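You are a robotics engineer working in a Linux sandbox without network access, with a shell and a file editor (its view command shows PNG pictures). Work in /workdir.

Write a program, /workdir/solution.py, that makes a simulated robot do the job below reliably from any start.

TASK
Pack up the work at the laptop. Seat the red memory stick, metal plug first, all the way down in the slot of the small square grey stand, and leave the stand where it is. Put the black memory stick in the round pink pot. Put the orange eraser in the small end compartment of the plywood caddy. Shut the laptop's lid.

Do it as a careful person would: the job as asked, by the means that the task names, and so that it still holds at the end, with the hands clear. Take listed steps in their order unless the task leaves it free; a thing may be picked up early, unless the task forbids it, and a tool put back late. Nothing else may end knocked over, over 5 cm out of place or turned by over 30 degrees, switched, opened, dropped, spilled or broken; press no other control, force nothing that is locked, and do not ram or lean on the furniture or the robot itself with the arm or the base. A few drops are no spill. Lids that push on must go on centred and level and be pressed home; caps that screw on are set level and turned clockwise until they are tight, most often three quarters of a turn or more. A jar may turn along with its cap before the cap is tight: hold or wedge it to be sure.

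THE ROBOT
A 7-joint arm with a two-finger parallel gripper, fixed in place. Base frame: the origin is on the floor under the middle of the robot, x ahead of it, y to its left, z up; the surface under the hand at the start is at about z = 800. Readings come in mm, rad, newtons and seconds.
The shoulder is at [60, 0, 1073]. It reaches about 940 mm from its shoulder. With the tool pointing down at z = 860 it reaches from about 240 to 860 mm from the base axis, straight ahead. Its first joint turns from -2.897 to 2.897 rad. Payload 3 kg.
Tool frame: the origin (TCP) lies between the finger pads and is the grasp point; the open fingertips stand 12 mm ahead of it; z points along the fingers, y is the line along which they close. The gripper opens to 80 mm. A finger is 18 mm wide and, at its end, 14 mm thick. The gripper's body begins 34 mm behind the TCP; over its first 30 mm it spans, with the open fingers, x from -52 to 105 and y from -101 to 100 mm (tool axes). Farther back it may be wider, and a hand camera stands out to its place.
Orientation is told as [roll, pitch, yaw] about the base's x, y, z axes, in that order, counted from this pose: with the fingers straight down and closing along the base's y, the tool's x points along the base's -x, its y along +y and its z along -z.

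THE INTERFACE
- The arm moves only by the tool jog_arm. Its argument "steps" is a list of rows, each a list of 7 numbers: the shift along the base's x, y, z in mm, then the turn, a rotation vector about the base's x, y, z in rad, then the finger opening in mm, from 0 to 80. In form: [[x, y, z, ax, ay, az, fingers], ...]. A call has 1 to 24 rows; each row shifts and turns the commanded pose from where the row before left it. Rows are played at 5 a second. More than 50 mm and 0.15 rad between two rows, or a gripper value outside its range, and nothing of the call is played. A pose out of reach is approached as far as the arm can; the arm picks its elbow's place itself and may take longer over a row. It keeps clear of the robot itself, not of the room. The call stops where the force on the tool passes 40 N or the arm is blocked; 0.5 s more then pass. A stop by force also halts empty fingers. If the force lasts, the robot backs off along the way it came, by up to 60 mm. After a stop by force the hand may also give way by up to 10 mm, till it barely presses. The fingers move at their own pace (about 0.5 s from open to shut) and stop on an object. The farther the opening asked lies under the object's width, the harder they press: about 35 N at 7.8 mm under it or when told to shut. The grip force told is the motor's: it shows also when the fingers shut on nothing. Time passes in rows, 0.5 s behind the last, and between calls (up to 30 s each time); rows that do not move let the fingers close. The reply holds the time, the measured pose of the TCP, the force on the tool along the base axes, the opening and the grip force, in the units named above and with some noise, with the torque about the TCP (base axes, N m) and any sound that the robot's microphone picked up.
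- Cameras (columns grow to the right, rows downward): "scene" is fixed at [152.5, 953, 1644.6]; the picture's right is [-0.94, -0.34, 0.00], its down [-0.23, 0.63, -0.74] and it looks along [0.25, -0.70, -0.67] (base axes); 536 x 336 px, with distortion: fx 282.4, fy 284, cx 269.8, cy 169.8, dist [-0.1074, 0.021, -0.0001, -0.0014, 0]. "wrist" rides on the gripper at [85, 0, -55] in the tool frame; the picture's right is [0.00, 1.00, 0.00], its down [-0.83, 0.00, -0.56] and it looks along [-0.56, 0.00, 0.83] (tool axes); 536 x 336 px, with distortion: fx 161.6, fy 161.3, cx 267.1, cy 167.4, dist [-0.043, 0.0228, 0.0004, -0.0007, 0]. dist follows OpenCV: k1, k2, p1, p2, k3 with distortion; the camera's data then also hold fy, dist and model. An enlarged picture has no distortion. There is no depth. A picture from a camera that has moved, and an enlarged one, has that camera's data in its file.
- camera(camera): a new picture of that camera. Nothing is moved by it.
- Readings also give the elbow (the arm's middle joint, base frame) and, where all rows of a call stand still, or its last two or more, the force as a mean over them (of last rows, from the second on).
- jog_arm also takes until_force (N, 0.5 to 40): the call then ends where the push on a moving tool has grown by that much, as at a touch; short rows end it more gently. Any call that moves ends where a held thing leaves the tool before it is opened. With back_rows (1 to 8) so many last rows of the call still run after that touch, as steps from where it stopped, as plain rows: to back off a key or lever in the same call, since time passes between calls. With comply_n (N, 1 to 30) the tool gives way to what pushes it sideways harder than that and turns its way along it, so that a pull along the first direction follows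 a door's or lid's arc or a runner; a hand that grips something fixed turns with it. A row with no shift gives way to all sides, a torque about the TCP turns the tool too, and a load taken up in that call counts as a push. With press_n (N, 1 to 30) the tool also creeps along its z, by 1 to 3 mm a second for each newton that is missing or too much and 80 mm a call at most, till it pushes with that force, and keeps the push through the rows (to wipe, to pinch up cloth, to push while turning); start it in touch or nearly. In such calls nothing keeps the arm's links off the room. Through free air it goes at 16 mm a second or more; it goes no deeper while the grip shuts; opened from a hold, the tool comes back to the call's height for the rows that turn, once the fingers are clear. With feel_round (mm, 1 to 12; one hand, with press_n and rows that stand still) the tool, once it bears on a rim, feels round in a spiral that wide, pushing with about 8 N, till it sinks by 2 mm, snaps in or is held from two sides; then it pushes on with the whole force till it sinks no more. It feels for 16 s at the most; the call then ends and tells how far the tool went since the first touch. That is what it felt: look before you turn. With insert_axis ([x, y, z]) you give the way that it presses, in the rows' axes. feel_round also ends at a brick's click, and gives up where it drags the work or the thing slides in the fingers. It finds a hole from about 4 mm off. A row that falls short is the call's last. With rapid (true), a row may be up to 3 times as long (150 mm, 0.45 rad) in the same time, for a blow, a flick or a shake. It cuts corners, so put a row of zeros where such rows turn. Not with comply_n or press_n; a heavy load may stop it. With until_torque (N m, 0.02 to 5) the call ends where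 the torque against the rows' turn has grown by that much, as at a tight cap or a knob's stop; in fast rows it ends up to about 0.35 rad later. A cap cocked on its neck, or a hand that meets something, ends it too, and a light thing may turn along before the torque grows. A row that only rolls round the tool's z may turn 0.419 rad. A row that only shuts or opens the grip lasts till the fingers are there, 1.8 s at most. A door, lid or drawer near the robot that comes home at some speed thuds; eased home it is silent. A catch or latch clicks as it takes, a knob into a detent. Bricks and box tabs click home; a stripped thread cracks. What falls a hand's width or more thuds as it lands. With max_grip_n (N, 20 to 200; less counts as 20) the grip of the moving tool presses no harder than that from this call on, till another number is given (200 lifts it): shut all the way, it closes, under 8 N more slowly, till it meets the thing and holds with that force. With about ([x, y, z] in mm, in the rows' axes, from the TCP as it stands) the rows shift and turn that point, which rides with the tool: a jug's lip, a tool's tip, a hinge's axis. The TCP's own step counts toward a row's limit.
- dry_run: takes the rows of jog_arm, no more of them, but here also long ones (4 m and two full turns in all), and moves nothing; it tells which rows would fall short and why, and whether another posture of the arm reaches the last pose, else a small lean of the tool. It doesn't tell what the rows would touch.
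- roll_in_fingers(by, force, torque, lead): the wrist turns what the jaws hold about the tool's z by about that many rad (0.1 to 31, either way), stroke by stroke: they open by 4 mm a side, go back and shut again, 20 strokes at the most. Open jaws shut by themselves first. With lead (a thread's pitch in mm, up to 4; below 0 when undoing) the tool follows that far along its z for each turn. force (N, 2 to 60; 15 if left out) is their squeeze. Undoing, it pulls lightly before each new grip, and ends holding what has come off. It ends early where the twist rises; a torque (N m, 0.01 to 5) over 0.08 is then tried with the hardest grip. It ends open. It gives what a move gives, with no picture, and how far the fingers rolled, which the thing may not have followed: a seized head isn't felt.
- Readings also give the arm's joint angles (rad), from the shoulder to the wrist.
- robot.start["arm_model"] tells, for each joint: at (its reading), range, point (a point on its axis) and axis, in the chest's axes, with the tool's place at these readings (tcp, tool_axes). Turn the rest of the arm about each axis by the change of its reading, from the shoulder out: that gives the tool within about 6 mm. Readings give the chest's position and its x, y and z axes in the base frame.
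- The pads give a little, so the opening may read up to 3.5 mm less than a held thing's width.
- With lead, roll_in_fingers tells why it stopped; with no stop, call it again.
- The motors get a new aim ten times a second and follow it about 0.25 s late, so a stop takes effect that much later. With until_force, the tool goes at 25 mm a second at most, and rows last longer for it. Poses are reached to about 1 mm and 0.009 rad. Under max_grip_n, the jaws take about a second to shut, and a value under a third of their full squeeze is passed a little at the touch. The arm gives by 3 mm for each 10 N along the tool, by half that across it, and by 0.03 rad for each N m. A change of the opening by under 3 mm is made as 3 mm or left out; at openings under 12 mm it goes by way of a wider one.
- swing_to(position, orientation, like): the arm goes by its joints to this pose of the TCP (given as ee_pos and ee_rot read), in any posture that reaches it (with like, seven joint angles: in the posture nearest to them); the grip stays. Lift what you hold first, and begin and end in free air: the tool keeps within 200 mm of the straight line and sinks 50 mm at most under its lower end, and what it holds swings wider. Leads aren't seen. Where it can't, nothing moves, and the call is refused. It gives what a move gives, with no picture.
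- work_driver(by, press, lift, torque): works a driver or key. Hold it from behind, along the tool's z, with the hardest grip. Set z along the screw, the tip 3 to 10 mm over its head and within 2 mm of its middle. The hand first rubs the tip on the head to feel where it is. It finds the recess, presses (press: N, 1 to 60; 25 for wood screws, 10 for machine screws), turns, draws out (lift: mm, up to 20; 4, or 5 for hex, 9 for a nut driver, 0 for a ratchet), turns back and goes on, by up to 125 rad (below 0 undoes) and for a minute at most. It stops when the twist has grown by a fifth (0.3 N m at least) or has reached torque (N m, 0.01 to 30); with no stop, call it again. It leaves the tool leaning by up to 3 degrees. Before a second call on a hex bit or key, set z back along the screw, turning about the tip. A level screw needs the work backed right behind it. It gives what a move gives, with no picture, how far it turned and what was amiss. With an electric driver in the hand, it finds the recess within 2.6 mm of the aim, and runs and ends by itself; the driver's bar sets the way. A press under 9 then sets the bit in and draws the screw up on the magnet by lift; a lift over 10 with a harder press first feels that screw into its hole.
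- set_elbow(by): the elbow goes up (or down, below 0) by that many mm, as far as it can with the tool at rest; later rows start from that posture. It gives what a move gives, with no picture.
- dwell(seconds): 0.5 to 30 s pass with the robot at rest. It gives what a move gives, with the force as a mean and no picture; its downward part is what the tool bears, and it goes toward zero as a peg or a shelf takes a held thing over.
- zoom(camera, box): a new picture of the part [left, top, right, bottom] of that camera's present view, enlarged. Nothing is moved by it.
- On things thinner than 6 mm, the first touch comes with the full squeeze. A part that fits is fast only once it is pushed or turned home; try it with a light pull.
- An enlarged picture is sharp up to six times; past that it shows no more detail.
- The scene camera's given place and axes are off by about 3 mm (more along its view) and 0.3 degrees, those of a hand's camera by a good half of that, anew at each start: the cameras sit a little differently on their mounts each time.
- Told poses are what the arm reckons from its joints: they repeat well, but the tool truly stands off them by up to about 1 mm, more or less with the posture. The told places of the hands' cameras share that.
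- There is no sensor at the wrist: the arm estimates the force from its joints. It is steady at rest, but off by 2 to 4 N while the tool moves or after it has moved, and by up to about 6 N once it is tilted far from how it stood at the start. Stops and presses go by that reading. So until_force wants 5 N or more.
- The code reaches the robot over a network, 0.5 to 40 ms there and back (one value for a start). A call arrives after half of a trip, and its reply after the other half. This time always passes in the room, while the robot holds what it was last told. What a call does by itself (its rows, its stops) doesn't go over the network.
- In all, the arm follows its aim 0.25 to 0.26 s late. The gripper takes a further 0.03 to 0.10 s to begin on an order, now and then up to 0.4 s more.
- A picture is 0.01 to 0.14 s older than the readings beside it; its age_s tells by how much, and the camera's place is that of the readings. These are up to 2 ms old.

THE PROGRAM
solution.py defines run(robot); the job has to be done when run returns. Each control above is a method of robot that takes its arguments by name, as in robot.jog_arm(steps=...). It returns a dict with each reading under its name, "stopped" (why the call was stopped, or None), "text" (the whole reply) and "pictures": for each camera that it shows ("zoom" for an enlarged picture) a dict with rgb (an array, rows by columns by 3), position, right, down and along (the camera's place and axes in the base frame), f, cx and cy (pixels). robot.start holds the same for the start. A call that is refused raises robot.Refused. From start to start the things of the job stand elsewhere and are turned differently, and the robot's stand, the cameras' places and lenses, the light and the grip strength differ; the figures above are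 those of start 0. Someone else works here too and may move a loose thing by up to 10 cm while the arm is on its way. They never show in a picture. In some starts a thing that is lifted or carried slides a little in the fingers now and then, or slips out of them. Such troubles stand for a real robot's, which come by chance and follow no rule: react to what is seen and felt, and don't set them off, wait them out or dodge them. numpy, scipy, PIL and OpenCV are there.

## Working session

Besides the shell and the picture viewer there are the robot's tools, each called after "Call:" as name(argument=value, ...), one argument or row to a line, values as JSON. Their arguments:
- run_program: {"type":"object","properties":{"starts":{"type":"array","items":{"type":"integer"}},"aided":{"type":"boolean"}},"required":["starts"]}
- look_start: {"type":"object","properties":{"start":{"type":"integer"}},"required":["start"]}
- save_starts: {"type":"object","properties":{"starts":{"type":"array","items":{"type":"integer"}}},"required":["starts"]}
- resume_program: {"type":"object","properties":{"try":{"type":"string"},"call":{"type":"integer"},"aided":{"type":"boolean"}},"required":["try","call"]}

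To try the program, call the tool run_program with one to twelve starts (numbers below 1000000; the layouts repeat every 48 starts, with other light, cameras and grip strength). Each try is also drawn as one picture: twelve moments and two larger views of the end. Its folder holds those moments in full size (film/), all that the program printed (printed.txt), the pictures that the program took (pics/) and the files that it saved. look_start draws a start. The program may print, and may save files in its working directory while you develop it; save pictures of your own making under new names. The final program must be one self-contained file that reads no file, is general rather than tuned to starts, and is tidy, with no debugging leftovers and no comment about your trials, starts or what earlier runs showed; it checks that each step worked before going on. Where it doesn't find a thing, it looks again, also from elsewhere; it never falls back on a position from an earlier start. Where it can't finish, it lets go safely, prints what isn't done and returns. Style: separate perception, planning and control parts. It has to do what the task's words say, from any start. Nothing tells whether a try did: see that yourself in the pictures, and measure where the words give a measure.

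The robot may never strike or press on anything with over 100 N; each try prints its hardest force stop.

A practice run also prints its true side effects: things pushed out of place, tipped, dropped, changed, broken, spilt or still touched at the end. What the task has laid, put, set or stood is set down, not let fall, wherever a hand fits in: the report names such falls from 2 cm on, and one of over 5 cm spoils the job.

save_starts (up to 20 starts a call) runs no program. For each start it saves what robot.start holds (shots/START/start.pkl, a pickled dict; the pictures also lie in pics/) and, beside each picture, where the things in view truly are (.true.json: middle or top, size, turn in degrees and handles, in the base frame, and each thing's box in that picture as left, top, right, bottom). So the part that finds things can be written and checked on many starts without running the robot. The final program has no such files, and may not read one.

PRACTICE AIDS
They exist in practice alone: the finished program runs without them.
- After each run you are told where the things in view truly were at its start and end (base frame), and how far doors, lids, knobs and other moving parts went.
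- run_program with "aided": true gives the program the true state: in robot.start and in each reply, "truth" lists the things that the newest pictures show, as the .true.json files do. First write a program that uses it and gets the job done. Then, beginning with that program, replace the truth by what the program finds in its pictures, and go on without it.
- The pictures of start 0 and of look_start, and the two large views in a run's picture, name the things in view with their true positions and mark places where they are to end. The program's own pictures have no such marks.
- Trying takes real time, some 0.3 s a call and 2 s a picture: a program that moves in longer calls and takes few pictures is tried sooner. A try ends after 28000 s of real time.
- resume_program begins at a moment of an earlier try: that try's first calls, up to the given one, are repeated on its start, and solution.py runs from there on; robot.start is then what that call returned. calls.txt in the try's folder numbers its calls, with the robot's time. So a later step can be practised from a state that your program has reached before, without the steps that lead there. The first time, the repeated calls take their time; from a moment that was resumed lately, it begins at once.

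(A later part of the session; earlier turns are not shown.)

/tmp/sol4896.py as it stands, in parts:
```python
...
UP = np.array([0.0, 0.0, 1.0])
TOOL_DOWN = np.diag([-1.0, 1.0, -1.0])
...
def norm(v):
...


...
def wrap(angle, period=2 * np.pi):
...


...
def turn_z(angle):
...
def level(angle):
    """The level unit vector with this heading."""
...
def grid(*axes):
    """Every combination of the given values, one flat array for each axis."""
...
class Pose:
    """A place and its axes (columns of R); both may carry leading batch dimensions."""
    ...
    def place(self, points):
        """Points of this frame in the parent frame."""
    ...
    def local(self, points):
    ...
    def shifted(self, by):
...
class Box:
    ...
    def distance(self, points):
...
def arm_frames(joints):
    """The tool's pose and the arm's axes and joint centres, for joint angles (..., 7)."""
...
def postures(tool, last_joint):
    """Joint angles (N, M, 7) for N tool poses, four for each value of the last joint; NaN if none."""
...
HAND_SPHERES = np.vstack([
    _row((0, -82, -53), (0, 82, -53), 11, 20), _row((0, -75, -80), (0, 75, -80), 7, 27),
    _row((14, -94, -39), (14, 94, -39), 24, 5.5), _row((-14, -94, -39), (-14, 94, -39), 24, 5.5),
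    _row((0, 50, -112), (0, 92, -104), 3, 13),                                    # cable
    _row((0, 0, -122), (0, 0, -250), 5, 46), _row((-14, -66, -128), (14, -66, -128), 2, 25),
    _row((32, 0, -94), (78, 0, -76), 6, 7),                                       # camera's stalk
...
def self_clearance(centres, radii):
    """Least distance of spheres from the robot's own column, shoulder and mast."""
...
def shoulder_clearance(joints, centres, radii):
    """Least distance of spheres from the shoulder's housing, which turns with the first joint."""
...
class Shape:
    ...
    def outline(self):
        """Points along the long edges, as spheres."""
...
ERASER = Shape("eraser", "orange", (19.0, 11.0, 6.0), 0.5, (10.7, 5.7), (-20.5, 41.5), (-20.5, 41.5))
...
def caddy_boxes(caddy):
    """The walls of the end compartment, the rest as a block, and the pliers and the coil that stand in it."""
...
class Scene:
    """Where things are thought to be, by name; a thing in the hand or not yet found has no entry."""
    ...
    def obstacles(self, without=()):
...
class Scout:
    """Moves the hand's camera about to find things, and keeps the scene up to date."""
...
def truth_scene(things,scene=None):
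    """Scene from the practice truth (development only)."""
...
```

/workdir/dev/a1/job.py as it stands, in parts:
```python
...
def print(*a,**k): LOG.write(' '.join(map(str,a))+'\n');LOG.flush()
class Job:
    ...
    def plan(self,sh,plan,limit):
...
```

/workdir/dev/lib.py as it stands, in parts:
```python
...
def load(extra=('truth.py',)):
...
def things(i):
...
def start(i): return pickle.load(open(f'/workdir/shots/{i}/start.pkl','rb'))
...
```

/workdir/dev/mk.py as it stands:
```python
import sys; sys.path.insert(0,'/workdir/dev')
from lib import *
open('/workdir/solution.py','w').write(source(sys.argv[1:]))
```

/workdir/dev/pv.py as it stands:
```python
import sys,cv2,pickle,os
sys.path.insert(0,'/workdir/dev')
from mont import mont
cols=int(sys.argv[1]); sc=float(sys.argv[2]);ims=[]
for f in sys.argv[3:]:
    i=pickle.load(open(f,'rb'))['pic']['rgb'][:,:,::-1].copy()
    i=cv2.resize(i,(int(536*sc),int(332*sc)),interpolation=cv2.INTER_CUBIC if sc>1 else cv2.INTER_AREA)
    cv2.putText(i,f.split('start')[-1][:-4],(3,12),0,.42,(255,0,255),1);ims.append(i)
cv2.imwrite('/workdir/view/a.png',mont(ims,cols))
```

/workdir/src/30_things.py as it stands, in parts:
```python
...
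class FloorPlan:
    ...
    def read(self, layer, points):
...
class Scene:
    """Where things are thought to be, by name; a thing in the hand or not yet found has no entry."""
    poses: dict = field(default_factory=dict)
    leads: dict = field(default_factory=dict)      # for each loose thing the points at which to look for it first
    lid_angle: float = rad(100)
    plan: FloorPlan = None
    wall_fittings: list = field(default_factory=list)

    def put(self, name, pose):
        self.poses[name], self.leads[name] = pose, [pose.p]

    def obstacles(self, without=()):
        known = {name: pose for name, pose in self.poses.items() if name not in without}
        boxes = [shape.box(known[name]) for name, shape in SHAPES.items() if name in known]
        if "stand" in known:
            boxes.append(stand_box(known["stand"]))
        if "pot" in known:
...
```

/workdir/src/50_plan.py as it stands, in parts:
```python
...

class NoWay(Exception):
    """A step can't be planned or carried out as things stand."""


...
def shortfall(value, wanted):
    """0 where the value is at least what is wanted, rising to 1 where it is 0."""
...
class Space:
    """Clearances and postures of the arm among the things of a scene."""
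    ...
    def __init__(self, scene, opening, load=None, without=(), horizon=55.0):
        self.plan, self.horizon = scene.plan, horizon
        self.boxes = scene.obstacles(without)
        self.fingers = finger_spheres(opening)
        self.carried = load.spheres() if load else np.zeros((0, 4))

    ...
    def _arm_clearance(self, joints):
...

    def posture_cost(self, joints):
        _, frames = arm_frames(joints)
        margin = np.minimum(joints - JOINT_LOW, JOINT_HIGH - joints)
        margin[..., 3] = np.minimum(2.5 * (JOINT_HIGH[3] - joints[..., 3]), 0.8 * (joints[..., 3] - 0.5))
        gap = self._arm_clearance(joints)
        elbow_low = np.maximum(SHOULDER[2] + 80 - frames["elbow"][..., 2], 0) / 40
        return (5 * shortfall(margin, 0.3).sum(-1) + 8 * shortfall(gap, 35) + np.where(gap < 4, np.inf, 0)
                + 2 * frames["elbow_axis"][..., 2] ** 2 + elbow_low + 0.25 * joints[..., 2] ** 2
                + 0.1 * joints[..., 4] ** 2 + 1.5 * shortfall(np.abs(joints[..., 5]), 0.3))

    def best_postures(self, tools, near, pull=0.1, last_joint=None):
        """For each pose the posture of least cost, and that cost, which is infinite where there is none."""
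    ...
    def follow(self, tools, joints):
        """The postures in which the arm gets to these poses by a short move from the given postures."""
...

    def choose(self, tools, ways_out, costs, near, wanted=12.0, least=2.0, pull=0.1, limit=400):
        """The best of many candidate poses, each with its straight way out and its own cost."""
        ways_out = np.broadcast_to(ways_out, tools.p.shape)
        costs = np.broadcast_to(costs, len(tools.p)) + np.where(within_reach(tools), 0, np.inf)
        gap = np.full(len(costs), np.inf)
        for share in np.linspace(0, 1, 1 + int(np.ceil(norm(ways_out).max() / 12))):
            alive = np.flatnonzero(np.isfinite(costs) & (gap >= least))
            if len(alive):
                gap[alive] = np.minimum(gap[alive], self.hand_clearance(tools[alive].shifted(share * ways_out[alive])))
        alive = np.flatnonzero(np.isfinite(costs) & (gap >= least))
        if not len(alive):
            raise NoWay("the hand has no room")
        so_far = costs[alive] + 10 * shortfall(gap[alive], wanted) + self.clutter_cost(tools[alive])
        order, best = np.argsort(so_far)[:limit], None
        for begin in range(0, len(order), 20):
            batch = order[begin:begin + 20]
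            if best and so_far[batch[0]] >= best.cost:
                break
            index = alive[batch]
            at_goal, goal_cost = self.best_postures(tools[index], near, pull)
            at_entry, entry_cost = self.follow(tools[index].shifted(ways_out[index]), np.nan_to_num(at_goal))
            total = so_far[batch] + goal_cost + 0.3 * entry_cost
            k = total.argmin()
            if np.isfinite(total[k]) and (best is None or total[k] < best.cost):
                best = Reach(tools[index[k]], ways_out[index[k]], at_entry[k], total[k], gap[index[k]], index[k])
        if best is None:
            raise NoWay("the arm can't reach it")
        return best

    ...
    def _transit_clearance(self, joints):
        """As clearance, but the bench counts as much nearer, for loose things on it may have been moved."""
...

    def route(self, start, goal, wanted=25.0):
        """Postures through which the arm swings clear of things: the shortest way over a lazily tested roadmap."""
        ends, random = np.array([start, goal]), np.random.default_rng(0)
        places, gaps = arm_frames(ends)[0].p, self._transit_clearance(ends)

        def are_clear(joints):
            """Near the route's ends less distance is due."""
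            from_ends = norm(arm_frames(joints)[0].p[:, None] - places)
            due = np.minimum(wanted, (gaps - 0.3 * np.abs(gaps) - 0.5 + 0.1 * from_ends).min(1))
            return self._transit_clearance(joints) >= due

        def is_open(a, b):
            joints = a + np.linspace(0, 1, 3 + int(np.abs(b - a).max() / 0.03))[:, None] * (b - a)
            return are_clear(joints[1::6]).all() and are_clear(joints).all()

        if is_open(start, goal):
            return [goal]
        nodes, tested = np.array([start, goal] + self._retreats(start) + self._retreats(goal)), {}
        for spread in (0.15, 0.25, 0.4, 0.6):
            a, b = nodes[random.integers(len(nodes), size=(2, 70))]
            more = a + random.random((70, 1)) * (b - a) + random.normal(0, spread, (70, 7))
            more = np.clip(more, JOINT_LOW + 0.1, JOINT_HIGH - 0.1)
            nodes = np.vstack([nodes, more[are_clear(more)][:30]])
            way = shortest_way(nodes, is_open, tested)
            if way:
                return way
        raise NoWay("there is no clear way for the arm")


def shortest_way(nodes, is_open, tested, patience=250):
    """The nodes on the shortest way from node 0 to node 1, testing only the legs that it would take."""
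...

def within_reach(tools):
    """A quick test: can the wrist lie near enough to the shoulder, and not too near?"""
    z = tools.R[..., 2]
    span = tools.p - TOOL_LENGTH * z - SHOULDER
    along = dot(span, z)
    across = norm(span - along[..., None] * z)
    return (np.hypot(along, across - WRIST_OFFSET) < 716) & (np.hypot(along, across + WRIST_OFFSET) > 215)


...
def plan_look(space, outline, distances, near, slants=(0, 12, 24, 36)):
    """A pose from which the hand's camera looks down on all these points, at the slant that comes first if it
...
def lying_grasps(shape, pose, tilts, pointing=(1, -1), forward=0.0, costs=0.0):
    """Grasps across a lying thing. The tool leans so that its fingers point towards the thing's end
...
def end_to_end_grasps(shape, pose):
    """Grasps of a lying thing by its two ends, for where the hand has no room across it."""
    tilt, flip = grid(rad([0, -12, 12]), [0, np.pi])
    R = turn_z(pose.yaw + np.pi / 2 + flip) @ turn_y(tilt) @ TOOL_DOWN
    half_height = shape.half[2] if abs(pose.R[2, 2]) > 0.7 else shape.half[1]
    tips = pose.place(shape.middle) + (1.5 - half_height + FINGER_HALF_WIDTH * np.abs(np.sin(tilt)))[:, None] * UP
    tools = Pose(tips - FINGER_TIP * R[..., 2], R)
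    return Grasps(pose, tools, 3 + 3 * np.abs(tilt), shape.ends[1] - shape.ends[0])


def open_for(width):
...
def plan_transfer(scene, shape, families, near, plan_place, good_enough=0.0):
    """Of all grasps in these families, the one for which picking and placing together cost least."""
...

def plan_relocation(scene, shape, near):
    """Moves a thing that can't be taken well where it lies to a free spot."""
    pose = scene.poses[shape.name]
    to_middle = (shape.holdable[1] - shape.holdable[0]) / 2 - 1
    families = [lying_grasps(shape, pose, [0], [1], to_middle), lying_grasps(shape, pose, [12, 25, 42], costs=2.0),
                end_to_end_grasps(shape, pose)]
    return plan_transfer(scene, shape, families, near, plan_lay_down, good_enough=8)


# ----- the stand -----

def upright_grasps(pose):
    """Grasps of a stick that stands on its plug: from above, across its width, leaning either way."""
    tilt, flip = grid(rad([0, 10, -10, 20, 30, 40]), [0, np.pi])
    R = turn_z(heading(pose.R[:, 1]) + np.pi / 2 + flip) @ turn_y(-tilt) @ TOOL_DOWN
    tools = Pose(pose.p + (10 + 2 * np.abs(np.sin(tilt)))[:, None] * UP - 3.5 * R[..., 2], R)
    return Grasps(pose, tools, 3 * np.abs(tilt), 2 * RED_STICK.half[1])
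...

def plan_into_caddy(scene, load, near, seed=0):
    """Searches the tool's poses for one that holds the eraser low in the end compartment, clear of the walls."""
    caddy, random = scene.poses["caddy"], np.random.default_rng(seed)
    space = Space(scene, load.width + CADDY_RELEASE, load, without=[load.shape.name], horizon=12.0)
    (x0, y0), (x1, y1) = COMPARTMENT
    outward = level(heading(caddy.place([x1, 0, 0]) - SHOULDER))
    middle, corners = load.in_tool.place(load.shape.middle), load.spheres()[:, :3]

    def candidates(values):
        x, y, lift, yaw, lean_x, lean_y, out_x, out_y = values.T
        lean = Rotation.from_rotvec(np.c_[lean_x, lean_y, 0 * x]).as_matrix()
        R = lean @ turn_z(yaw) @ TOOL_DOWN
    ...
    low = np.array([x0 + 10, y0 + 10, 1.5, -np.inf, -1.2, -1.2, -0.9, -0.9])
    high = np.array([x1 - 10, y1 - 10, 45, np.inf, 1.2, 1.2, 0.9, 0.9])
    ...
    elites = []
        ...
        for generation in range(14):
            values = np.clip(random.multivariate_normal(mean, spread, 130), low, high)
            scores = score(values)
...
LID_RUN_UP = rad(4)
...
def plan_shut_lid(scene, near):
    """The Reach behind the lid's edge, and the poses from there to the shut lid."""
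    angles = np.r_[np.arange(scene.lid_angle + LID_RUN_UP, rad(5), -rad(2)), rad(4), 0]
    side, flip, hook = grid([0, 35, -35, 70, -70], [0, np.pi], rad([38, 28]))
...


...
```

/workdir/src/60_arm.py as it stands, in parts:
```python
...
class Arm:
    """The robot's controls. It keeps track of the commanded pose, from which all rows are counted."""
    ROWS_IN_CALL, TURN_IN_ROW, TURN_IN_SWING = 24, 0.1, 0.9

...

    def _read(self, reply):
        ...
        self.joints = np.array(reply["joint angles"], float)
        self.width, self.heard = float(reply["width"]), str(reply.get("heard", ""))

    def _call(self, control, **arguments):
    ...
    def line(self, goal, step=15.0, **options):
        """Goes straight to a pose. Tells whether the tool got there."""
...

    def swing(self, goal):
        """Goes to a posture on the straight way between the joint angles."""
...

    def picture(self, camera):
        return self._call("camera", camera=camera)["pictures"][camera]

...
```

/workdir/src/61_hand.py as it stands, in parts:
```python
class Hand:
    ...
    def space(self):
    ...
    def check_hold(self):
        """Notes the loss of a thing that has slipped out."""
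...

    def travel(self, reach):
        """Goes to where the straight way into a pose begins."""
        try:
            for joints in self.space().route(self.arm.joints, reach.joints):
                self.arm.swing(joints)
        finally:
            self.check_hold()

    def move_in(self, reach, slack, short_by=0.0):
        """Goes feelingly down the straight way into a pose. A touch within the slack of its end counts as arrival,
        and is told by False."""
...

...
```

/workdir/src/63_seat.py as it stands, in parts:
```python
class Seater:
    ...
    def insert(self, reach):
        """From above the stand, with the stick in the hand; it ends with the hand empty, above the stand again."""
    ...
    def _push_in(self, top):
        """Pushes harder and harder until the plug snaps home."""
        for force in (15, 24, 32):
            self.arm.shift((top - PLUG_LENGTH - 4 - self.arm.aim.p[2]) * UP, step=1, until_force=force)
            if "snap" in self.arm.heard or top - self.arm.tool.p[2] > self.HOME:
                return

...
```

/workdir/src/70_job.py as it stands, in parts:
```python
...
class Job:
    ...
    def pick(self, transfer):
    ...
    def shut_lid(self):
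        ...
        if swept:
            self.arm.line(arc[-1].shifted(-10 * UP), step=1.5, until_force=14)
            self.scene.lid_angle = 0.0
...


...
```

```bash
cd /workdir; tail -8 runs/022_start14/log.txt | cut -c1-260; tail -12 runs/022_start14/calls.txt;  tail -6 runs/022_start6/log.txt | cut -c1-260; tail -10 runs/022_start6/calls.txt; grep -A8 sank runs/022_start14/log.txt; python3 dev/pv.py 3 0.9 runs/022_start2/v02[1-3]*.pkl runs/022_start10/v01[5-7]*.pkl runs/022_start14/v02[678]*.pkl
```

```text
[168|123] plan_eraser_into_caddy cost 2+10 gaps 16 9 mid z 37
[195|138] let go eraser [-0.48, 0.63, 0.45]
[202|142] put_eraser DONE
[207|145] v039_inspect_laptop_ err [0.4, 0.4, 0.0] -0.1 lid 100.0
[229|153] STOP jog_arm stopped in row 13: the force on the tool passed its limit at 56 N (the readings are from after the stop); the  [1.5, 0.4, 0.9]
[233|156] v040_inspect_laptop_ err [0.5, 0.5, 0.0] -0.1 lid 0.0
[233|156] shut_lid DONE
[233|156] END [] cpu 26.25
145 206.7 s camera
146 209.2 s jog_arm
147 210.7 s swing_to
148 212.1 s swing_to
149 214.6 s jog_arm
150 219.9 s jog_arm
151 225.2 s jog_arm
152 226.3 s jog_arm
153 229.4 s jog_arm
154 230.7 s jog_arm
155 232.8 s swing_to
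156 232.8 s camera
[240|151] v035_inspect_laptop_ err [1.9, -0.2, 0.0] -0.2 lid 99.0
[242|153] v036_inspect_laptop_ err [2.2, -0.5, 0.0] -0.1 lid 99.0
[262|159] STOP jog_arm stopped in row 13: the force on the tool passed its limit at 40 N (the readings are from after the stop); the  [1.3, 0.4, 0.2]
[265|162] v037_inspect_laptop_ err [2.8, -1.9, 0.0] -0.4 lid 0.0
[265|162] shut_lid DONE
[265|162] END ['the red stick is not seated in its stand: the robot refused to move (it found no way there; nothing moved)'] cpu 40.08
153 241.9 s camera
154 244.3 s swing_to
155 246.8 s jog_arm
156 252.1 s jog_arm
157 257.5 s jog_arm
158 258.6 s jog_arm
159 261.7 s jog_arm
160 263.1 s jog_arm
161 265.0 s swing_to
162 265.0 s camera
[114|85] lean_in [1, -1, 0] sank 5.3
[114|85] entered 5.3 lag [0.82, -0.79]
[116|86] heard snap
[116|86] pushed 7.5 None
[116|86] let go red stick [2.28, -0.23, 4.5]
[120|89] v026_depth_seen_ 9.8
[122|92] v027_depth_seen_ 10.2
[131|96] v028_depth_seen_ 10.9
[131|96] seat_red_stick DONE
```

View /workdir/view/a.png

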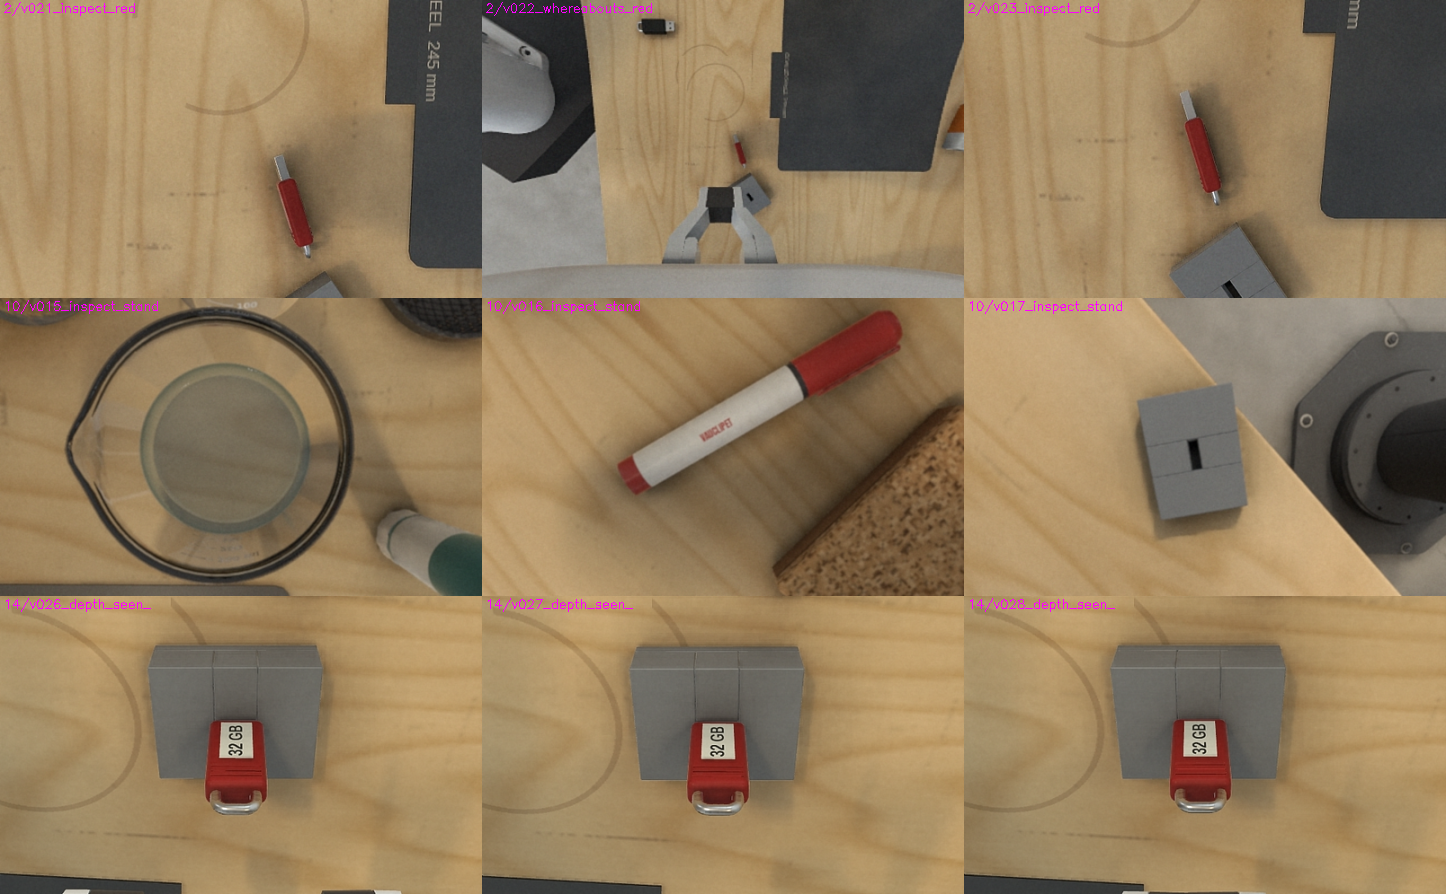

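```bash
cd /workdir; python3 - <<'E'
import sys; sys.path.insert(0,'/workdir/dev')
from lib import *
import numpy as np
S=load();np.set_printoptions(precision=2,suppress=True,linewidth=200)
m=start(0)['arm_model'];print([j['range'] for j in m['joints']] if 'joints' in m else m)
for q in ([-1.76, 0.22, 2.22, 2.92, -2.41, 0.05, 2.06],[-1.45, 0.17, 2.01, 2.85, -2.28, 0.06, 2.02],[-1.77, 0.17, 2.28, 2.9, -2.21, -0.15, 1.85]):
    q=np.array(q);T,f=S.arm_frames(q);sp=S.Space(S.Scene(),34);print(T.p,T.R[:,2],T.R[:,0],f['elbow'],f['wrist'],sp._arm_clearance(q[None]),sp.posture_cost(q[None]))
    c=T.place(S.HAND_SPHERES[:,:3]);print(' hand-self',S.self_clearance(c,S.HAND_SPHERES[:,3]),S.shoulder_clearance(q,c,S.HAND_SPHERES[:,3]))
    o=S.postures(S.Pose(T.p[None],T.R[None]),sp.LAST_JOINT_VALUES)[0];o=o[~np.isnan(o[:,0])];cs=sp.posture_cost(o)
    for k in np.argsort(cs)[:40:8]: print('   ',o[k],cs[k].round(1))
E
grep -h "plan_black\|plan_red_up" runs/022_start10/log.txt
```

```text
{'at': [0.19879, -0.66043, 0.03211, 2.42653, 0.01937, 1.37567, 0.21817], 'range': [[-2.86234, 2.86234], [-1.72788, 1.72788], [-2.86234, 2.86234], [0.10472, 3.03687], [-2.86234, 2.86234], [-0.57596, 3.12414], [-3.64774, 2.07694]], 'point': [[60.0, 0.0, 0.0], [60.0, 0.0, 0.0], [-130.0, -38.3, 249.6], [-66.7, -22.8, 300.1], [316.1, 64.6, 306.4], [316.1, 64.6, 306.4], [402.0, 83.8, 199.4]], 'axis': [[0.0, 0.0, 1.0], [-0.1976, 0.9803, 0.0], [-0.6013, -0.1212, 0.7898], [-0.2223, 0.9748, -0.0197], [0.9572, 0.2144, -0.1943], [-0.2187, 0.9758, -0.0007], [-0.0003, -0.0007, -1.0]], 'slides': [False, False, False, False, False, False, False], 'tcp': [402.0, 83.7, 99.4], 'tool_axes': [[-1.0, -0.0023, 0.0003], [-0.0023, 1.0, -0.0007], [-0.0003, -0.0007, -1.0]]}
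[259.61 203.02 860.45] [ 0.28  0.29 -0.91] [-0.65 -0.64 -0.4 ] [ 120.73  -32.28 1392.27] [ 282.65  114.96 1066.13] [4.59] [13.41]
 hand-self 33.5162658006999 44.2998876656124
    [ 0.43 -0.15  0.55  2.86  2.72 -0.01 -2.51] 5.7
    [ 0.51 -0.14  0.44  2.84  2.82 -0.02 -2.65] 6.6
    [-2.73  0.15 -2.56  2.86  2.7  -0.01 -2.47] 8.7
    [-2.78  0.17 -2.47  2.87  2.63  0.   -2.37] 10.4
    [-1.72  0.24  2.16  2.94 -2.35  0.07  1.97] inf
[267.02 238.99 860.7 ] [ 0.28  0.29 -0.91] [-0.65 -0.65 -0.4 ] [ 136.4    -9.75 1390.38] [ 290.    147.49 1064.89] [8.47] [10.41]
 hand-self 65.06863985180809 53.37263279351495
    [-0.07 -0.1   1.11  2.76  2.71 -0.03 -2.44] 5.4
    [-0.03 -0.09  1.04  2.74  2.81 -0.04 -2.58] 6.4
    [ 1.08 -0.06 -0.36  2.75 -2.75 -0.03 -3.59] 7.3
    [-1.44  0.17  2.    2.85 -2.27  0.06  2.01] 10.5
    [-1.43  0.19  1.98  2.86 -2.25  0.07  1.97] inf
[223.64 232.5  874.26] [ 0.1   0.34 -0.94] [-0.62 -0.71 -0.33] [ 121.27  -12.89 1393.53] [ 282.86  128.04 1064.46] [0.73] [inf]
 hand-self 54.02390298611971 66.49536036473222
    [ 1.81 -0.27 -0.63  2.93  2.11 -0.15 -1.84] 1.2
    [ 1.83 -0.26 -0.69  2.88  2.28 -0.15 -2.05] 1.4
    [ 1.84 -0.24 -0.75  2.84  2.47 -0.16 -2.3 ] 1.6
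    [ 1.84 -0.23 -0.81  2.81  2.63 -0.16 -2.51] 1.9
    [-1.32  0.27  2.49  2.9   2.2  -0.15 -1.95] 2.8
[71|52] plan_red_upright cost 2+2 gaps 12 13 mid z 25
[144|102] plan_black_into_pot cost 6+10 gaps 10 55 mid z 47
[161|112] plan_black_into_pot cost 6+10 gaps 9 55 mid z 47
[176|122] plan_black_into_pot cost 6+10 gaps 9 55 mid z 47
[190|132] plan_black_into_pot cost 6+10 gaps 10 55 mid z 47
```

```bash
cd /workdir; python3 - <<'E'
p='src/50_plan.py';s=open(p).read()
s=s.replace("""        self.plan, self.horizon = scene.plan, horizon
""","""        self.plan, self.barred, self.horizon = scene.plan, scene.barred, horizon
""")
s=s.replace("""    def posture_cost(self, joints):
""","""    def _is_barred(self, joints):
        return (np.abs(joints[..., None, :] - np.reshape(self.barred, (-1, 7))).max(-1) < 0.2).any(-1)

    def posture_cost(self, joints):
""")
s=s.replace("""        return (5 * shortfall(margin, 0.3).sum(-1) + 8 * shortfall(gap, 35) + np.where(gap < 4, np.inf, 0)
""","""        ruled_out = (gap < 6) | (margin.min(-1) < 0.08) | self._is_barred(joints)
        return (5 * shortfall(margin, 0.3).sum(-1) + 8 * shortfall(gap, 35) + np.where(ruled_out, np.inf, 0)
""")
s=s.replace("""            at_goal, goal_cost = self.best_postures(tools[index], near, pull)
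            at_entry, entry_cost = self.follow(tools[index].shifted(ways_out[index]), np.nan_to_num(at_goal))
            total = so_far[batch] + goal_cost + 0.3 * entry_cost
            k = total.argmin()
""","""            at_entry, posture_costs = self._entry_postures(tools[index], ways_out[index], near, pull)
            total = so_far[batch] + posture_costs
            k = total.argmin()
""")
s=s.replace("""    def choose(self, tools""","""    def _entry_postures(self, tools, ways_out, near, pull):
        \"\"\"The postures in which to begin the ways into these poses, and their costs. Each is the best at one end
        of its way that also does for the other end.\"\"\"
        at_goal, goal_cost = self.best_postures(tools, near, pull)
        if not ways_out.any():
            return at_goal, 1.3 * goal_cost
        before, cost_before = self.follow(tools.shifted(ways_out), np.nan_to_num(at_goal))
        at_entry, entry_cost = self.best_postures(tools.shifted(ways_out), near, pull)
        _, cost_after = self.follow(tools, np.nan_to_num(at_entry))
        costs = 0.65 * np.array([goal_cost + cost_before, entry_cost + cost_after])
        return np.where((costs[0] < costs[1])[:, None], before, at_entry), costs.min(0)

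    def choose(self, tools""")
s=s.replace("""            return self._transit_clearance(joints) >= due
""","""            return (self._transit_clearance(joints) >= due) & ~(self._is_barred(joints) & (from_ends[:, 0] > 60))
""")
open(p,'w').write(s)
p='src/30_things.py';s=open(p).read()
s=s.replace("""    wall_fittings: list = field(default_factory=list)
""","""    wall_fittings: list = field(default_factory=list)
    barred: list = field(default_factory=list)      # postures to which the arm would not or could not swing
""")
open(p,'w').write(s)
p='src/60_arm.py';s=open(p).read()
a=s.index('    def swing(self, goal)');b=s.index('    def picture(')
s=s[:a]+'''    def swing(self, joints):
        """Goes to a nearby posture. Tells whether the arm got there."""
        tool, _ = arm_frames(joints)
        angles = Rotation.from_matrix(tool.R @ TOOL_DOWN).as_euler("xyz")
        try:
            reply = self._call("swing_to", position=tool.p.tolist(), orientation=angles.tolist(), like=joints.tolist())
        except NoWay:
            return False
        self.aim = self.tool if reply["stopped"] else tool
        return not reply["stopped"]

'''+s[b:]
s=s.replace("ROWS_IN_CALL, TURN_IN_ROW, TURN_IN_SWING = 24, 0.1, 0.9","ROWS_IN_CALL, TURN_IN_ROW = 24, 0.1")
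s=s.replace("""        self.width, self.heard = float(reply["width"]), str(reply.get("heard", ""))""","""        self.width = float(reply["width"])""")
open(p,'w').write(s)
p='src/61_hand.py';s=open(p).read()
a=s.index('    def travel(');b=s.index('    def move_in(')
s=s[:a]+'''    def travel(self, reach):
        """Goes to where the straight way into a pose begins."""
        for joints in in_short_legs([self.arm.joints] + self.space().route(self.arm.joints, reach.joints)):
            arrived = self.arm.swing(joints)
            self.check_hold()
            if not arrived:
                self.scene.barred.append(joints)
                raise NoWay("the arm didn't get through")

'''+s[b:]
open(p,'w').write(s)
p='src/50_plan.py';s=open(p).read()
s=s.replace('''def within_reach(tools):''','''def in_short_legs(way, longest=0.9):
    """The postures after the first on a way, so close together that the arm keeps to the straight legs."""
    for start, end in zip(way, way[1:]):
        yield from np.linspace(start, end, 1 + int(np.ceil(np.abs(end - start).max() / longest)))[1:]


def within_reach(tools):''')
open(p,'w').write(s)
p='src/63_seat.py';s=open(p).read()
s=s.replace('''if "snap" in self.arm.heard or top - self.arm.tool.p[2] > self.HOME:''','''if top - self.arm.tool.p[2] > self.HOME:''').replace("until the plug snaps home","until the plug has gone all the way")
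open(p,'w').write(s)
p='src/70_job.py';s=open(p).read()
s=s.replace("rad(5), -rad(2)), rad(4), 0]","XX").replace("self.arm.line(arc[-1].shifted(-10 * UP), step=1.5, until_force=14)","self.arm.line(arc[-1].shifted(-8 * UP), step=0.7, until_force=14)")
open(p,'w').write(s)
p='src/50_plan.py';s=open(p).read()
s=s.replace("angles = np.r_[np.arange(scene.lid_angle + LID_RUN_UP, rad(5), -rad(2)), rad(4), 0]","angles = np.r_[np.arange(scene.lid_angle + LID_RUN_UP, rad(5), -rad(2)), rad([4, 3, 2.5, 2, 0])]")
open(p,'w').write(s)
E
cat > dev/t11.py <<'E'
from lib import *; S=load(); import numpy as np,time
rad=np.radians
for i in map(int,sys.argv[1:]):
    sc=S.truth_scene(things(i));q=np.array(start(i)['joint angles']);out=f'{i:2d} ';t=time.time()
    def go(r,op,load=None):
        global q,out
        t1=time.time()
        try: w=S.Space(sc,op,load).route(q,r.joints)
        except S.NoWay: w=[];out+='ROUTE! '
        if time.time()-t1>4: out+=f'(t{time.time()-t1:.0f})'
        q=r.joints
    def look(name):
        global out
        h,r,d,sl=S.Scout.LOOKS.get(name,S.Scout.SMALL_LOOK)
        try: go(S.plan_look(S.Space(sc,34),np.r_[sc.poses[name].p[:2],800+h]+r*S.level(np.arange(8)*np.pi/4),d,q,sl),34)
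        except S.NoWay: out+='LOOK! '
    def do(tag,tr):
        global out
        n=tr.load.shape.name;go(tr.pick,S.open_for(tr.load.width));del sc.poses[n];go(tr.place,tr.load.width,tr.load);th=sc.poses[n]=tr.place.tool@tr.load.in_tool
        out+=f'{tag} {tr.pick.cost:.0f}/{tr.place.cost:.0f} '
        if tag in('pot','cad'): out+=f'g{tr.place.clearance:.0f} m{th.place(tr.load.shape.middle)[2]-810:.0f} '
    def step(tag,sh,plan,limit):
        global out
        for k in range(2):
            look(sh.name)
            try:
                tr=plan(sc,q)
                if tr.cost<limit or k: return do(tag,tr)
                out+=f'[{tr.cost:.0f}]'
            except S.NoWay as e:
                if k: out+=f'{tag} NO {e}';return
            try: do('rel',S.plan_relocation(sc,sh,q))
            except S.NoWay as e: out+=f'rel NO {e}'
    step('up',S.RED_STICK,S.plan_red_upright,22);look('stand');step('seat',S.RED_STICK,S.plan_red_into_stand,99);out+='| '
    look('pot');step('pot',S.BLACK_STICK,S.plan_black_into_pot,22);look('pot');out+='| '
    look('caddy');step('cad',S.ERASER,S.plan_eraser_into_caddy,20);look('caddy')
    r,side=S.plan_shut_lid(sc,q);go(r,0)
    print(out,f'{time.time()-t:.0f}s',flush=True)
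E
cd dev; export OMP_NUM_THREADS=1 OPENBLAS_NUM_THREADS=1; (python3 t11.py $(seq 0 2 39) > /tmp/a.txt 2>&1 & python3 t11.py $(seq 1 2 39) > /tmp/b.txt 2>&1; wait); sort -n /tmp/a.txt /tmp/b.txt
```

```text
 0 up 1/3 seat 0/0 | pot 0/5 g14 m31 | cad 4/8 g8 m24  10s
 1 up 6/4 seat 1/1 | pot 2/5 g14 m31 | cad 2/9 g7 m25  11s
 2 up 4/4 seat 1/0 | pot 4/5 g14 m31 | rel 4/3 cad 0/17 g6 m37  32s
 3 rel 2/1 up 0/3 seat 1/1 | rel 2/1 pot 0/5 g14 m31 | rel 4/2 cad 0/10 g8 m27  20s
 4 up 4/4 seat 0/0 | pot 4/5 g14 m31 | rel 8/3 cad 0/11 g8 m28  20s
 5 up 4/4 seat 0/0 | pot 4/6 g14 m31 | cad 0/10 g8 m28  15s
 6 rel 2/1 up 0/3 seat 0/0 | pot 5/5 g14 m31 | cad 2/9 g7 m25  20s
 7 up 2/3 seat 2/0 | pot 1/5 g14 m31 | rel 0/2 cad 0/11 g7 m28  16s
 8 up 2/3 seat 0/0 | pot 1/5 g14 m31 | cad 1/11 g7 m28  11s
 9 up 2/2 seat 0/0 | pot 2/7 g27 m33 | cad 2/12 g6 m27  15s
10 up 2/2 seat 0/0 | pot 4/7 g27 m33 | cad 1/11 g6 m26  12s
11 rel 2/1 up 0/4 seat 1/1 | pot 2/7 g27 m33 | [23]rel 0/1 cad 0/22 g4 m43  33s
12 up 1/3 seat 1/0 | pot 0/5 g14 m31 | cad 2/13 g7 m29  10s
13 up 2/4 seat 0/0 | rel 2/1 pot 0/5 g14 m31 | cad 1/10 g8 m27  13s
14 up 2/4 seat 0/0 | pot 0/5 g14 m31 | cad 2/10 g8 m27  12s
15 up 2/4 seat 0/0 | (t5)pot 3/7 g27 m33 | cad 1/11 g5 m25  18s
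16 up 1/3 seat 0/0 | pot 0/5 g14 m31 | rel 3/2 cad 0/10 g8 m27  14s
17 up 2/4 seat 0/0 | pot 0/5 g14 m31 | rel NO the hand has no roomcad NO the hand has no room 7s
18 up 4/4 seat 1/0 | pot 0/5 g14 m31 | cad 6/9 g6 m24  11s
19 up 2/3 seat 2/3 | pot 1/5 g14 m31 | cad 0/10 g9 m27  11s
20 up 1/3 seat 0/0 | pot 0/5 g14 m31 | cad 1/9 g7 m25  10s
21 up 4/4 seat 0/0 | pot 4/5 g14 m31 | cad 2/12 g6 m28  28s
22 up 2/4 seat 0/0 | pot 0/5 g14 m31 | rel 4/3 cad 0/10 g8 m27  13s
23 rel 2/1 up 1/2 seat 1/1 | rel 4/1 pot 1/5 g14 m31 | ROUTE! (t6)cad 0/9 g6 m24  24s
24 up 2/3 seat 0/0 | pot 1/5 g14 m31 | cad 0/18 g6 m39  17s
25 up 2/3 seat 0/0 | (t4)rel 2/1 pot 0/5 g14 m31 | cad 0/12 g6 m28  19s
26 up 1/3 seat 0/0 | pot 0/5 g14 m31 | cad 4/8 g8 m24  10s
27 up 1/3 seat 1/1 | pot 0/5 g14 m31 | cad 1/9 g8 m26  11s
28 up 4/4 seat 0/0 | pot 4/5 g14 m31 | cad 0/10 g8 m28  13s
29 up 2/3 seat 0/0 | rel 2/1 pot 0/5 g14 m31 | rel 0/2 cad 0/11 g5 m25  15s
30 up 2/4 seat 2/2 | pot 2/5 g14 m31 | [24]rel 1/2 cad 0/12 g7 m28  24s
31 rel 3/1 up 0/3 seat 0/0 | pot 5/9 g47 m37 | cad 2/10 g6 m24  14s
32 up 4/4 seat 0/0 | pot 0/5 g14 m31 | cad 0/12 g5 m28  11s
33 up 2/4 seat 1/1 | pot 1/5 g14 m31 | cad 0/9 g6 m23  10s
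34 up 2/2 seat 0/1 | pot 2/7 g27 m33 | cad 1/9 g6 m23  11s
35 up 3/4 seat 0/0 | pot 1/5 g14 m31 | cad 2/9 g10 m26  10s
36 up 4/4 seat 0/0 | pot 0/5 g14 m31 | cad 0/9 g6 m23  11s
37 up 2/4 seat 0/0 | rel 2/1 pot 0/5 g14 m31 | cad 1/9 g9 m26  12s
38 rel 0/1 up 0/3 seat 1/2 | pot 2/5 g14 m31 | cad 6/10 g7 m26  15s
39 up 2/2 seat 0/0 | rel 2/1 pot 0/5 g14 m31 | cad 2/11 g8 m28  14s
```

```bash
cd /workdir; python3 - <<'E'
import sys; sys.path.insert(0,'/workdir/dev')
from lib import *
import numpy as np
S=load();np.set_printoptions(precision=1,suppress=True,linewidth=200)
for i in range(40):
    sc=S.truth_scene(things(i));c=sc.poses['caddy'];e=sc.poses['eraser'];L=sc.poses['laptop']
    p=c.local(e.place(S.ERASER.middle));d=min(b.distance(e.place(S.ERASER.outline()[:,:3])).min() for b in S.caddy_boxes(c))
    if d<50: print(i,p[:2],round(np.degrees(S.wrap(e.yaw-c.yaw))),'gap',round(d),'bench',L.local(e.p)[:2],L.local(c.p)[:2],round(np.degrees(S.wrap(c.yaw-L.yaw))),'r',round(np.linalg.norm(e.p[:2]-[60,0])))
E
python3 - <<'E'
import cv2
a=cv2.imread('/workdir/shots/17/pics/000_scene.png');b=cv2.imread('/workdir/shots/17/pics/000_wrist.png')
cv2.imwrite('/workdir/view/a.png',cv2.resize(cv2.hconcat([a,b]),None,fx=1.3,fy=1.3))
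E
```

```text
2 [ 98.1 131.8] 171 gap 48 bench [177.9 392.9] [306.2 282.1] 89 r 700
3 [  65.8 -130.8] -7 gap 48 bench [182.3 331.4] [311.8 386.8] -90 r 705
4 [ 154.9 -108.2] 18 gap 29 bench [199.  241.9] [310.4 386.8] -90 r 747
8 [ 137.2 -141.4] 40 gap 45 bench [163.  258.4] [311.1 387.5] -90 r 734
13 [206. -97.] 17 gap 36 bench [211.9 191. ] [312. 387.] -90 r 714
14 [ 164. -133.] -92 gap 33 bench [189.5 222.6] [312. 387.] -90 r 692
17 [   4. -108.] -161 gap 19 bench [207.4 373.1] [312. 387.] -90 r 733
22 [185. -51.] 79 gap 20 bench [250.7 204. ] [312. 387.] -90 r 753
27 [ -46.6 -133.3] -95 gap 33 bench [121.5 273.4] [249. 243.] -83 r 687
30 [ 168. -111.] -14 gap 25 bench [202.5 229.2] [311. 387.] -90 r 783
```

View /workdir/view/a.png

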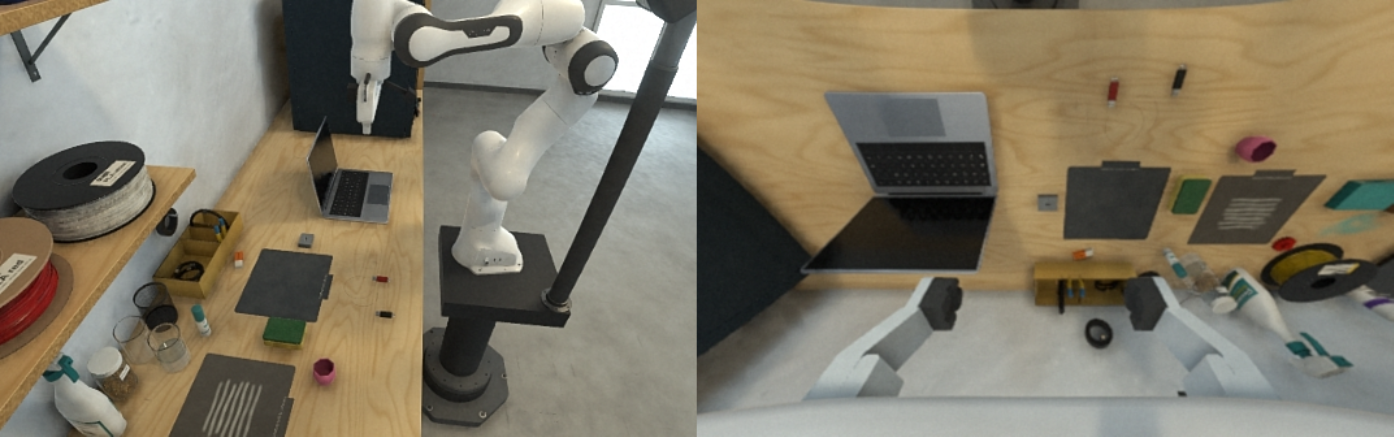

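```bash
cd /workdir; python3 - <<'E'
p='src/50_plan.py';s=open(p).read()
s=s.replace("tilt, flip = grid(rad([0, -12, 12]), [0, np.pi])\n    R = turn_z(pose.yaw + np.pi / 2 + flip)","tilt, flip = grid(rad([0, -12, 12, -25, 25, -40, 40]), [0, np.pi])\n    R = turn_z(pose.yaw + np.pi / 2 + flip)")
a=s.index('def plan_relocation');b=s.index('# ----- the stand -----')
s=s[:a]+'''def plan_relocation(scene, shape, near):
    """Moves a thing that can't be taken well where it lies to a free spot. If need be the jaws come at it askew,
    and turn it as they shut."""
    lying, to_middle = scene.poses[shape.name], (shape.holdable[1] - shape.holdable[0]) / 2 - 1
    for skews in ([0], [-12, 12], [-24, 24]):
        families = []
        for skew in turn_z(rad(skews)):
            pose = Pose(lying.place(shape.middle) - skew @ lying.R @ shape.middle, skew @ lying.R)
            families += [lying_grasps(shape, pose, [0], [1], to_middle), end_to_end_grasps(shape, pose),
                         lying_grasps(shape, pose, [12, 25, 42], costs=2.0)]
        with suppress(NoWay):
            return plan_transfer(scene, shape, families, near, plan_lay_down, good_enough=8)
    raise NoWay(f"the hand can't get at the {shape.name}")


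'''+s[b:]
open(p,'w').write(s)
E
cat > dev/t15.py <<'E'
from lib import *; S=load(); import numpy as np,time
rng=np.random.default_rng(int(sys.argv[1]));n=bad=0;t=time.time()
while time.time()-t<float(sys.argv[2]):
    i=int(rng.integers(40));sc=S.truth_scene(things(i));q=np.array(start(i)['joint angles']);L=sc.poses['laptop']
    sh=[S.ERASER,S.ERASER,S.RED_STICK,S.BLACK_STICK][rng.integers(4)];o=sc.poses[sh.name]
    e=S.Pose(o.p+rng.uniform(50,100)*S.level(rng.uniform(0,7)),S.turn_z(rng.uniform(0,7))@o.R);pts=e.place(sh.outline()[:,:3])
    ds=[b.distance(pts).min() for b in sc.obstacles([sh.name])];d=min(ds)
    if d<8 or L.local(pts)[:,0].min()<-330: continue
    sc.poses[sh.name]=e;n+=1
    if d>70 and 280<np.linalg.norm(e.p[:2]-[60,0])<700: continue
    try: S.plan_relocation(sc,sh,q)
    except S.NoWay:
        bad+=1;c=sc.poses['caddy'];print(i,sh.name,'gap',round(d),'box',np.argmin(ds),'bench',L.local(e.p)[:2].round(),'caddy',c.local(e.p)[:2].round(),round(np.degrees(S.wrap(e.yaw-c.yaw,np.pi))),'r',round(np.linalg.norm(e.p[:2]-[60,0])))
print(bad,'of',n)
E
cd dev; export OMP_NUM_THREADS=1 OPENBLAS_NUM_THREADS=1; (python3 t15.py 1 150 > /tmp/a.txt 2>&1 & (python3 t11.py 17; python3 t15.py 2 130) > /tmp/b.txt 2>&1; wait); cat /tmp/a.txt /tmp/b.txt
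```

```text
0 of 147
17 up 2/4 seat 0/0 | pot 0/5 g14 m31 | rel 5/3 cad 0/10 g8 m27  13s
0 of 124
```

```bash
cd /workdir/dev; export OMP_NUM_THREADS=1 OPENBLAS_NUM_THREADS=1; sed "s/except S.NoWay: w=\[\];out+='ROUTE! '/except S.NoWay: w=[];out+='ROUTE! ';sp=S.Space(sc,op,load);[print(qq.round(2),sc.poses['laptop'].local(S.arm_frames(qq)[0].p).round(),S.arm_frames(qq)[0].R[:,2].round(1),sp._transit_clearance(qq[None]).round(),sp._arm_clearance(qq[None]).round(),sp._transit_clearance(np.array(sp._retreats(qq))).round()) for qq in (q,r.joints)]/" t11.py > /tmp/t11b.py; PYTHONPATH=. python3 /tmp/t11b.py 23
```

```text
Traceback (most recent call last):
  File "/tmp/t11b.py", line 1, in <module>
    from lib import *; S=load(); import numpy as np,time
                         ~~~~^^
  File "/workdir/dev/lib.py", line 8, in load
    m=__import__(name); return m
  File "/tmp/sol5279.py", line 13, in <module>
    import cv2
ModuleNotFoundError: No module named 'cv2'
```

```bash
cd /workdir/dev; export OMP_NUM_THREADS=1 OPENBLAS_NUM_THREADS=1; cp /tmp/t11b.py t11b.py; python3 t11b.py 23
```

```text
[ 0.7   0.88 -0.09  1.28 -0.32  1.61 -0.51] [ 79. 224.  48.] [-0.2 -0.6 -0.7] [12.] [55.] [22. 19. 15. 21. 35. 29. 19. 32. 35. 12. 24. 44. 42. 30.]
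[ 0.91  0.79  0.04  1.29  0.09  0.88 -1.53] [253. 521. 122.] [ 0.   0.2 -1. ] [23.] [24.] [12. 16. 17. 15. 10. 27. 17. 15.  5. 43. 34. 18.  5. 52. 40. 24.]
23 rel 2/1 up 1/2 seat 1/1 | rel 4/1 pot 1/5 g14 m31 | ROUTE! (t7)cad 0/9 g6 m24  23s
```

```bash
cd /workdir; python3 - <<'E'
p='src/50_plan.py';s=open(p).read()
s=s.replace('''    def route(self, start, goal, wanted=25.0):
        """Postures through which the arm swings clear of things: the shortest way over a lazily tested roadmap."""
        ends, random = np.array([start, goal]), np.random.default_rng(0)
''','''    def route(self, start, goal):
        """Postures through which the arm swings clear of things, by a wide margin if it can."""
        for wanted in (25.0, 14.0, 8.0):
            way = self._search_route(start, goal, wanted)
            if way:
                return way
        raise NoWay("there is no clear way for the arm")

    def _search_route(self, start, goal, wanted):
        """The shortest way over a lazily tested roadmap, or None."""
        ends = np.array([start, goal])
''')
s=s.replace("""                return way
        raise NoWay("there is no clear way for the arm")


def shortest_way""","""                return way
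        return None


def shortest_way""")
s=s.replace("random.integers","RANDOM.integers").replace("random.random((70, 1)) * (b - a) + random.normal","RANDOM.random((70, 1)) * (b - a) + RANDOM.normal")
s=s.replace("def plan_into_caddy(scene, load, near, seed=0):","def plan_into_caddy(scene, load, near):").replace("""    caddy, random = scene.poses["caddy"], np.random.default_rng(seed)
""","""    caddy = scene.poses["caddy"]
""").replace("random.multivariate_normal","RANDOM.multivariate_normal")
s=s.replace('''class NoWay(Exception):''','''RANDOM = np.random.default_rng(0)


class NoWay(Exception):''')
open(p,'w').write(s)
E
grep -n "random" src/*.py; cd dev; python3 t11.py 23; cd ..; python3 dev/mk.py truth.py dbg.py
```

```text
src/50_plan.py:7:RANDOM = np.random.default_rng(0)
src/50_plan.py:236:            more = a + RANDOM.random((70, 1)) * (b - a) + RANDOM.normal(0, spread, (70, 7))
23 rel 2/1 up 1/2 seat 1/1 | rel 4/1 pot 1/5 g14 m31 | cad 0/9 g6 m24  21s
```

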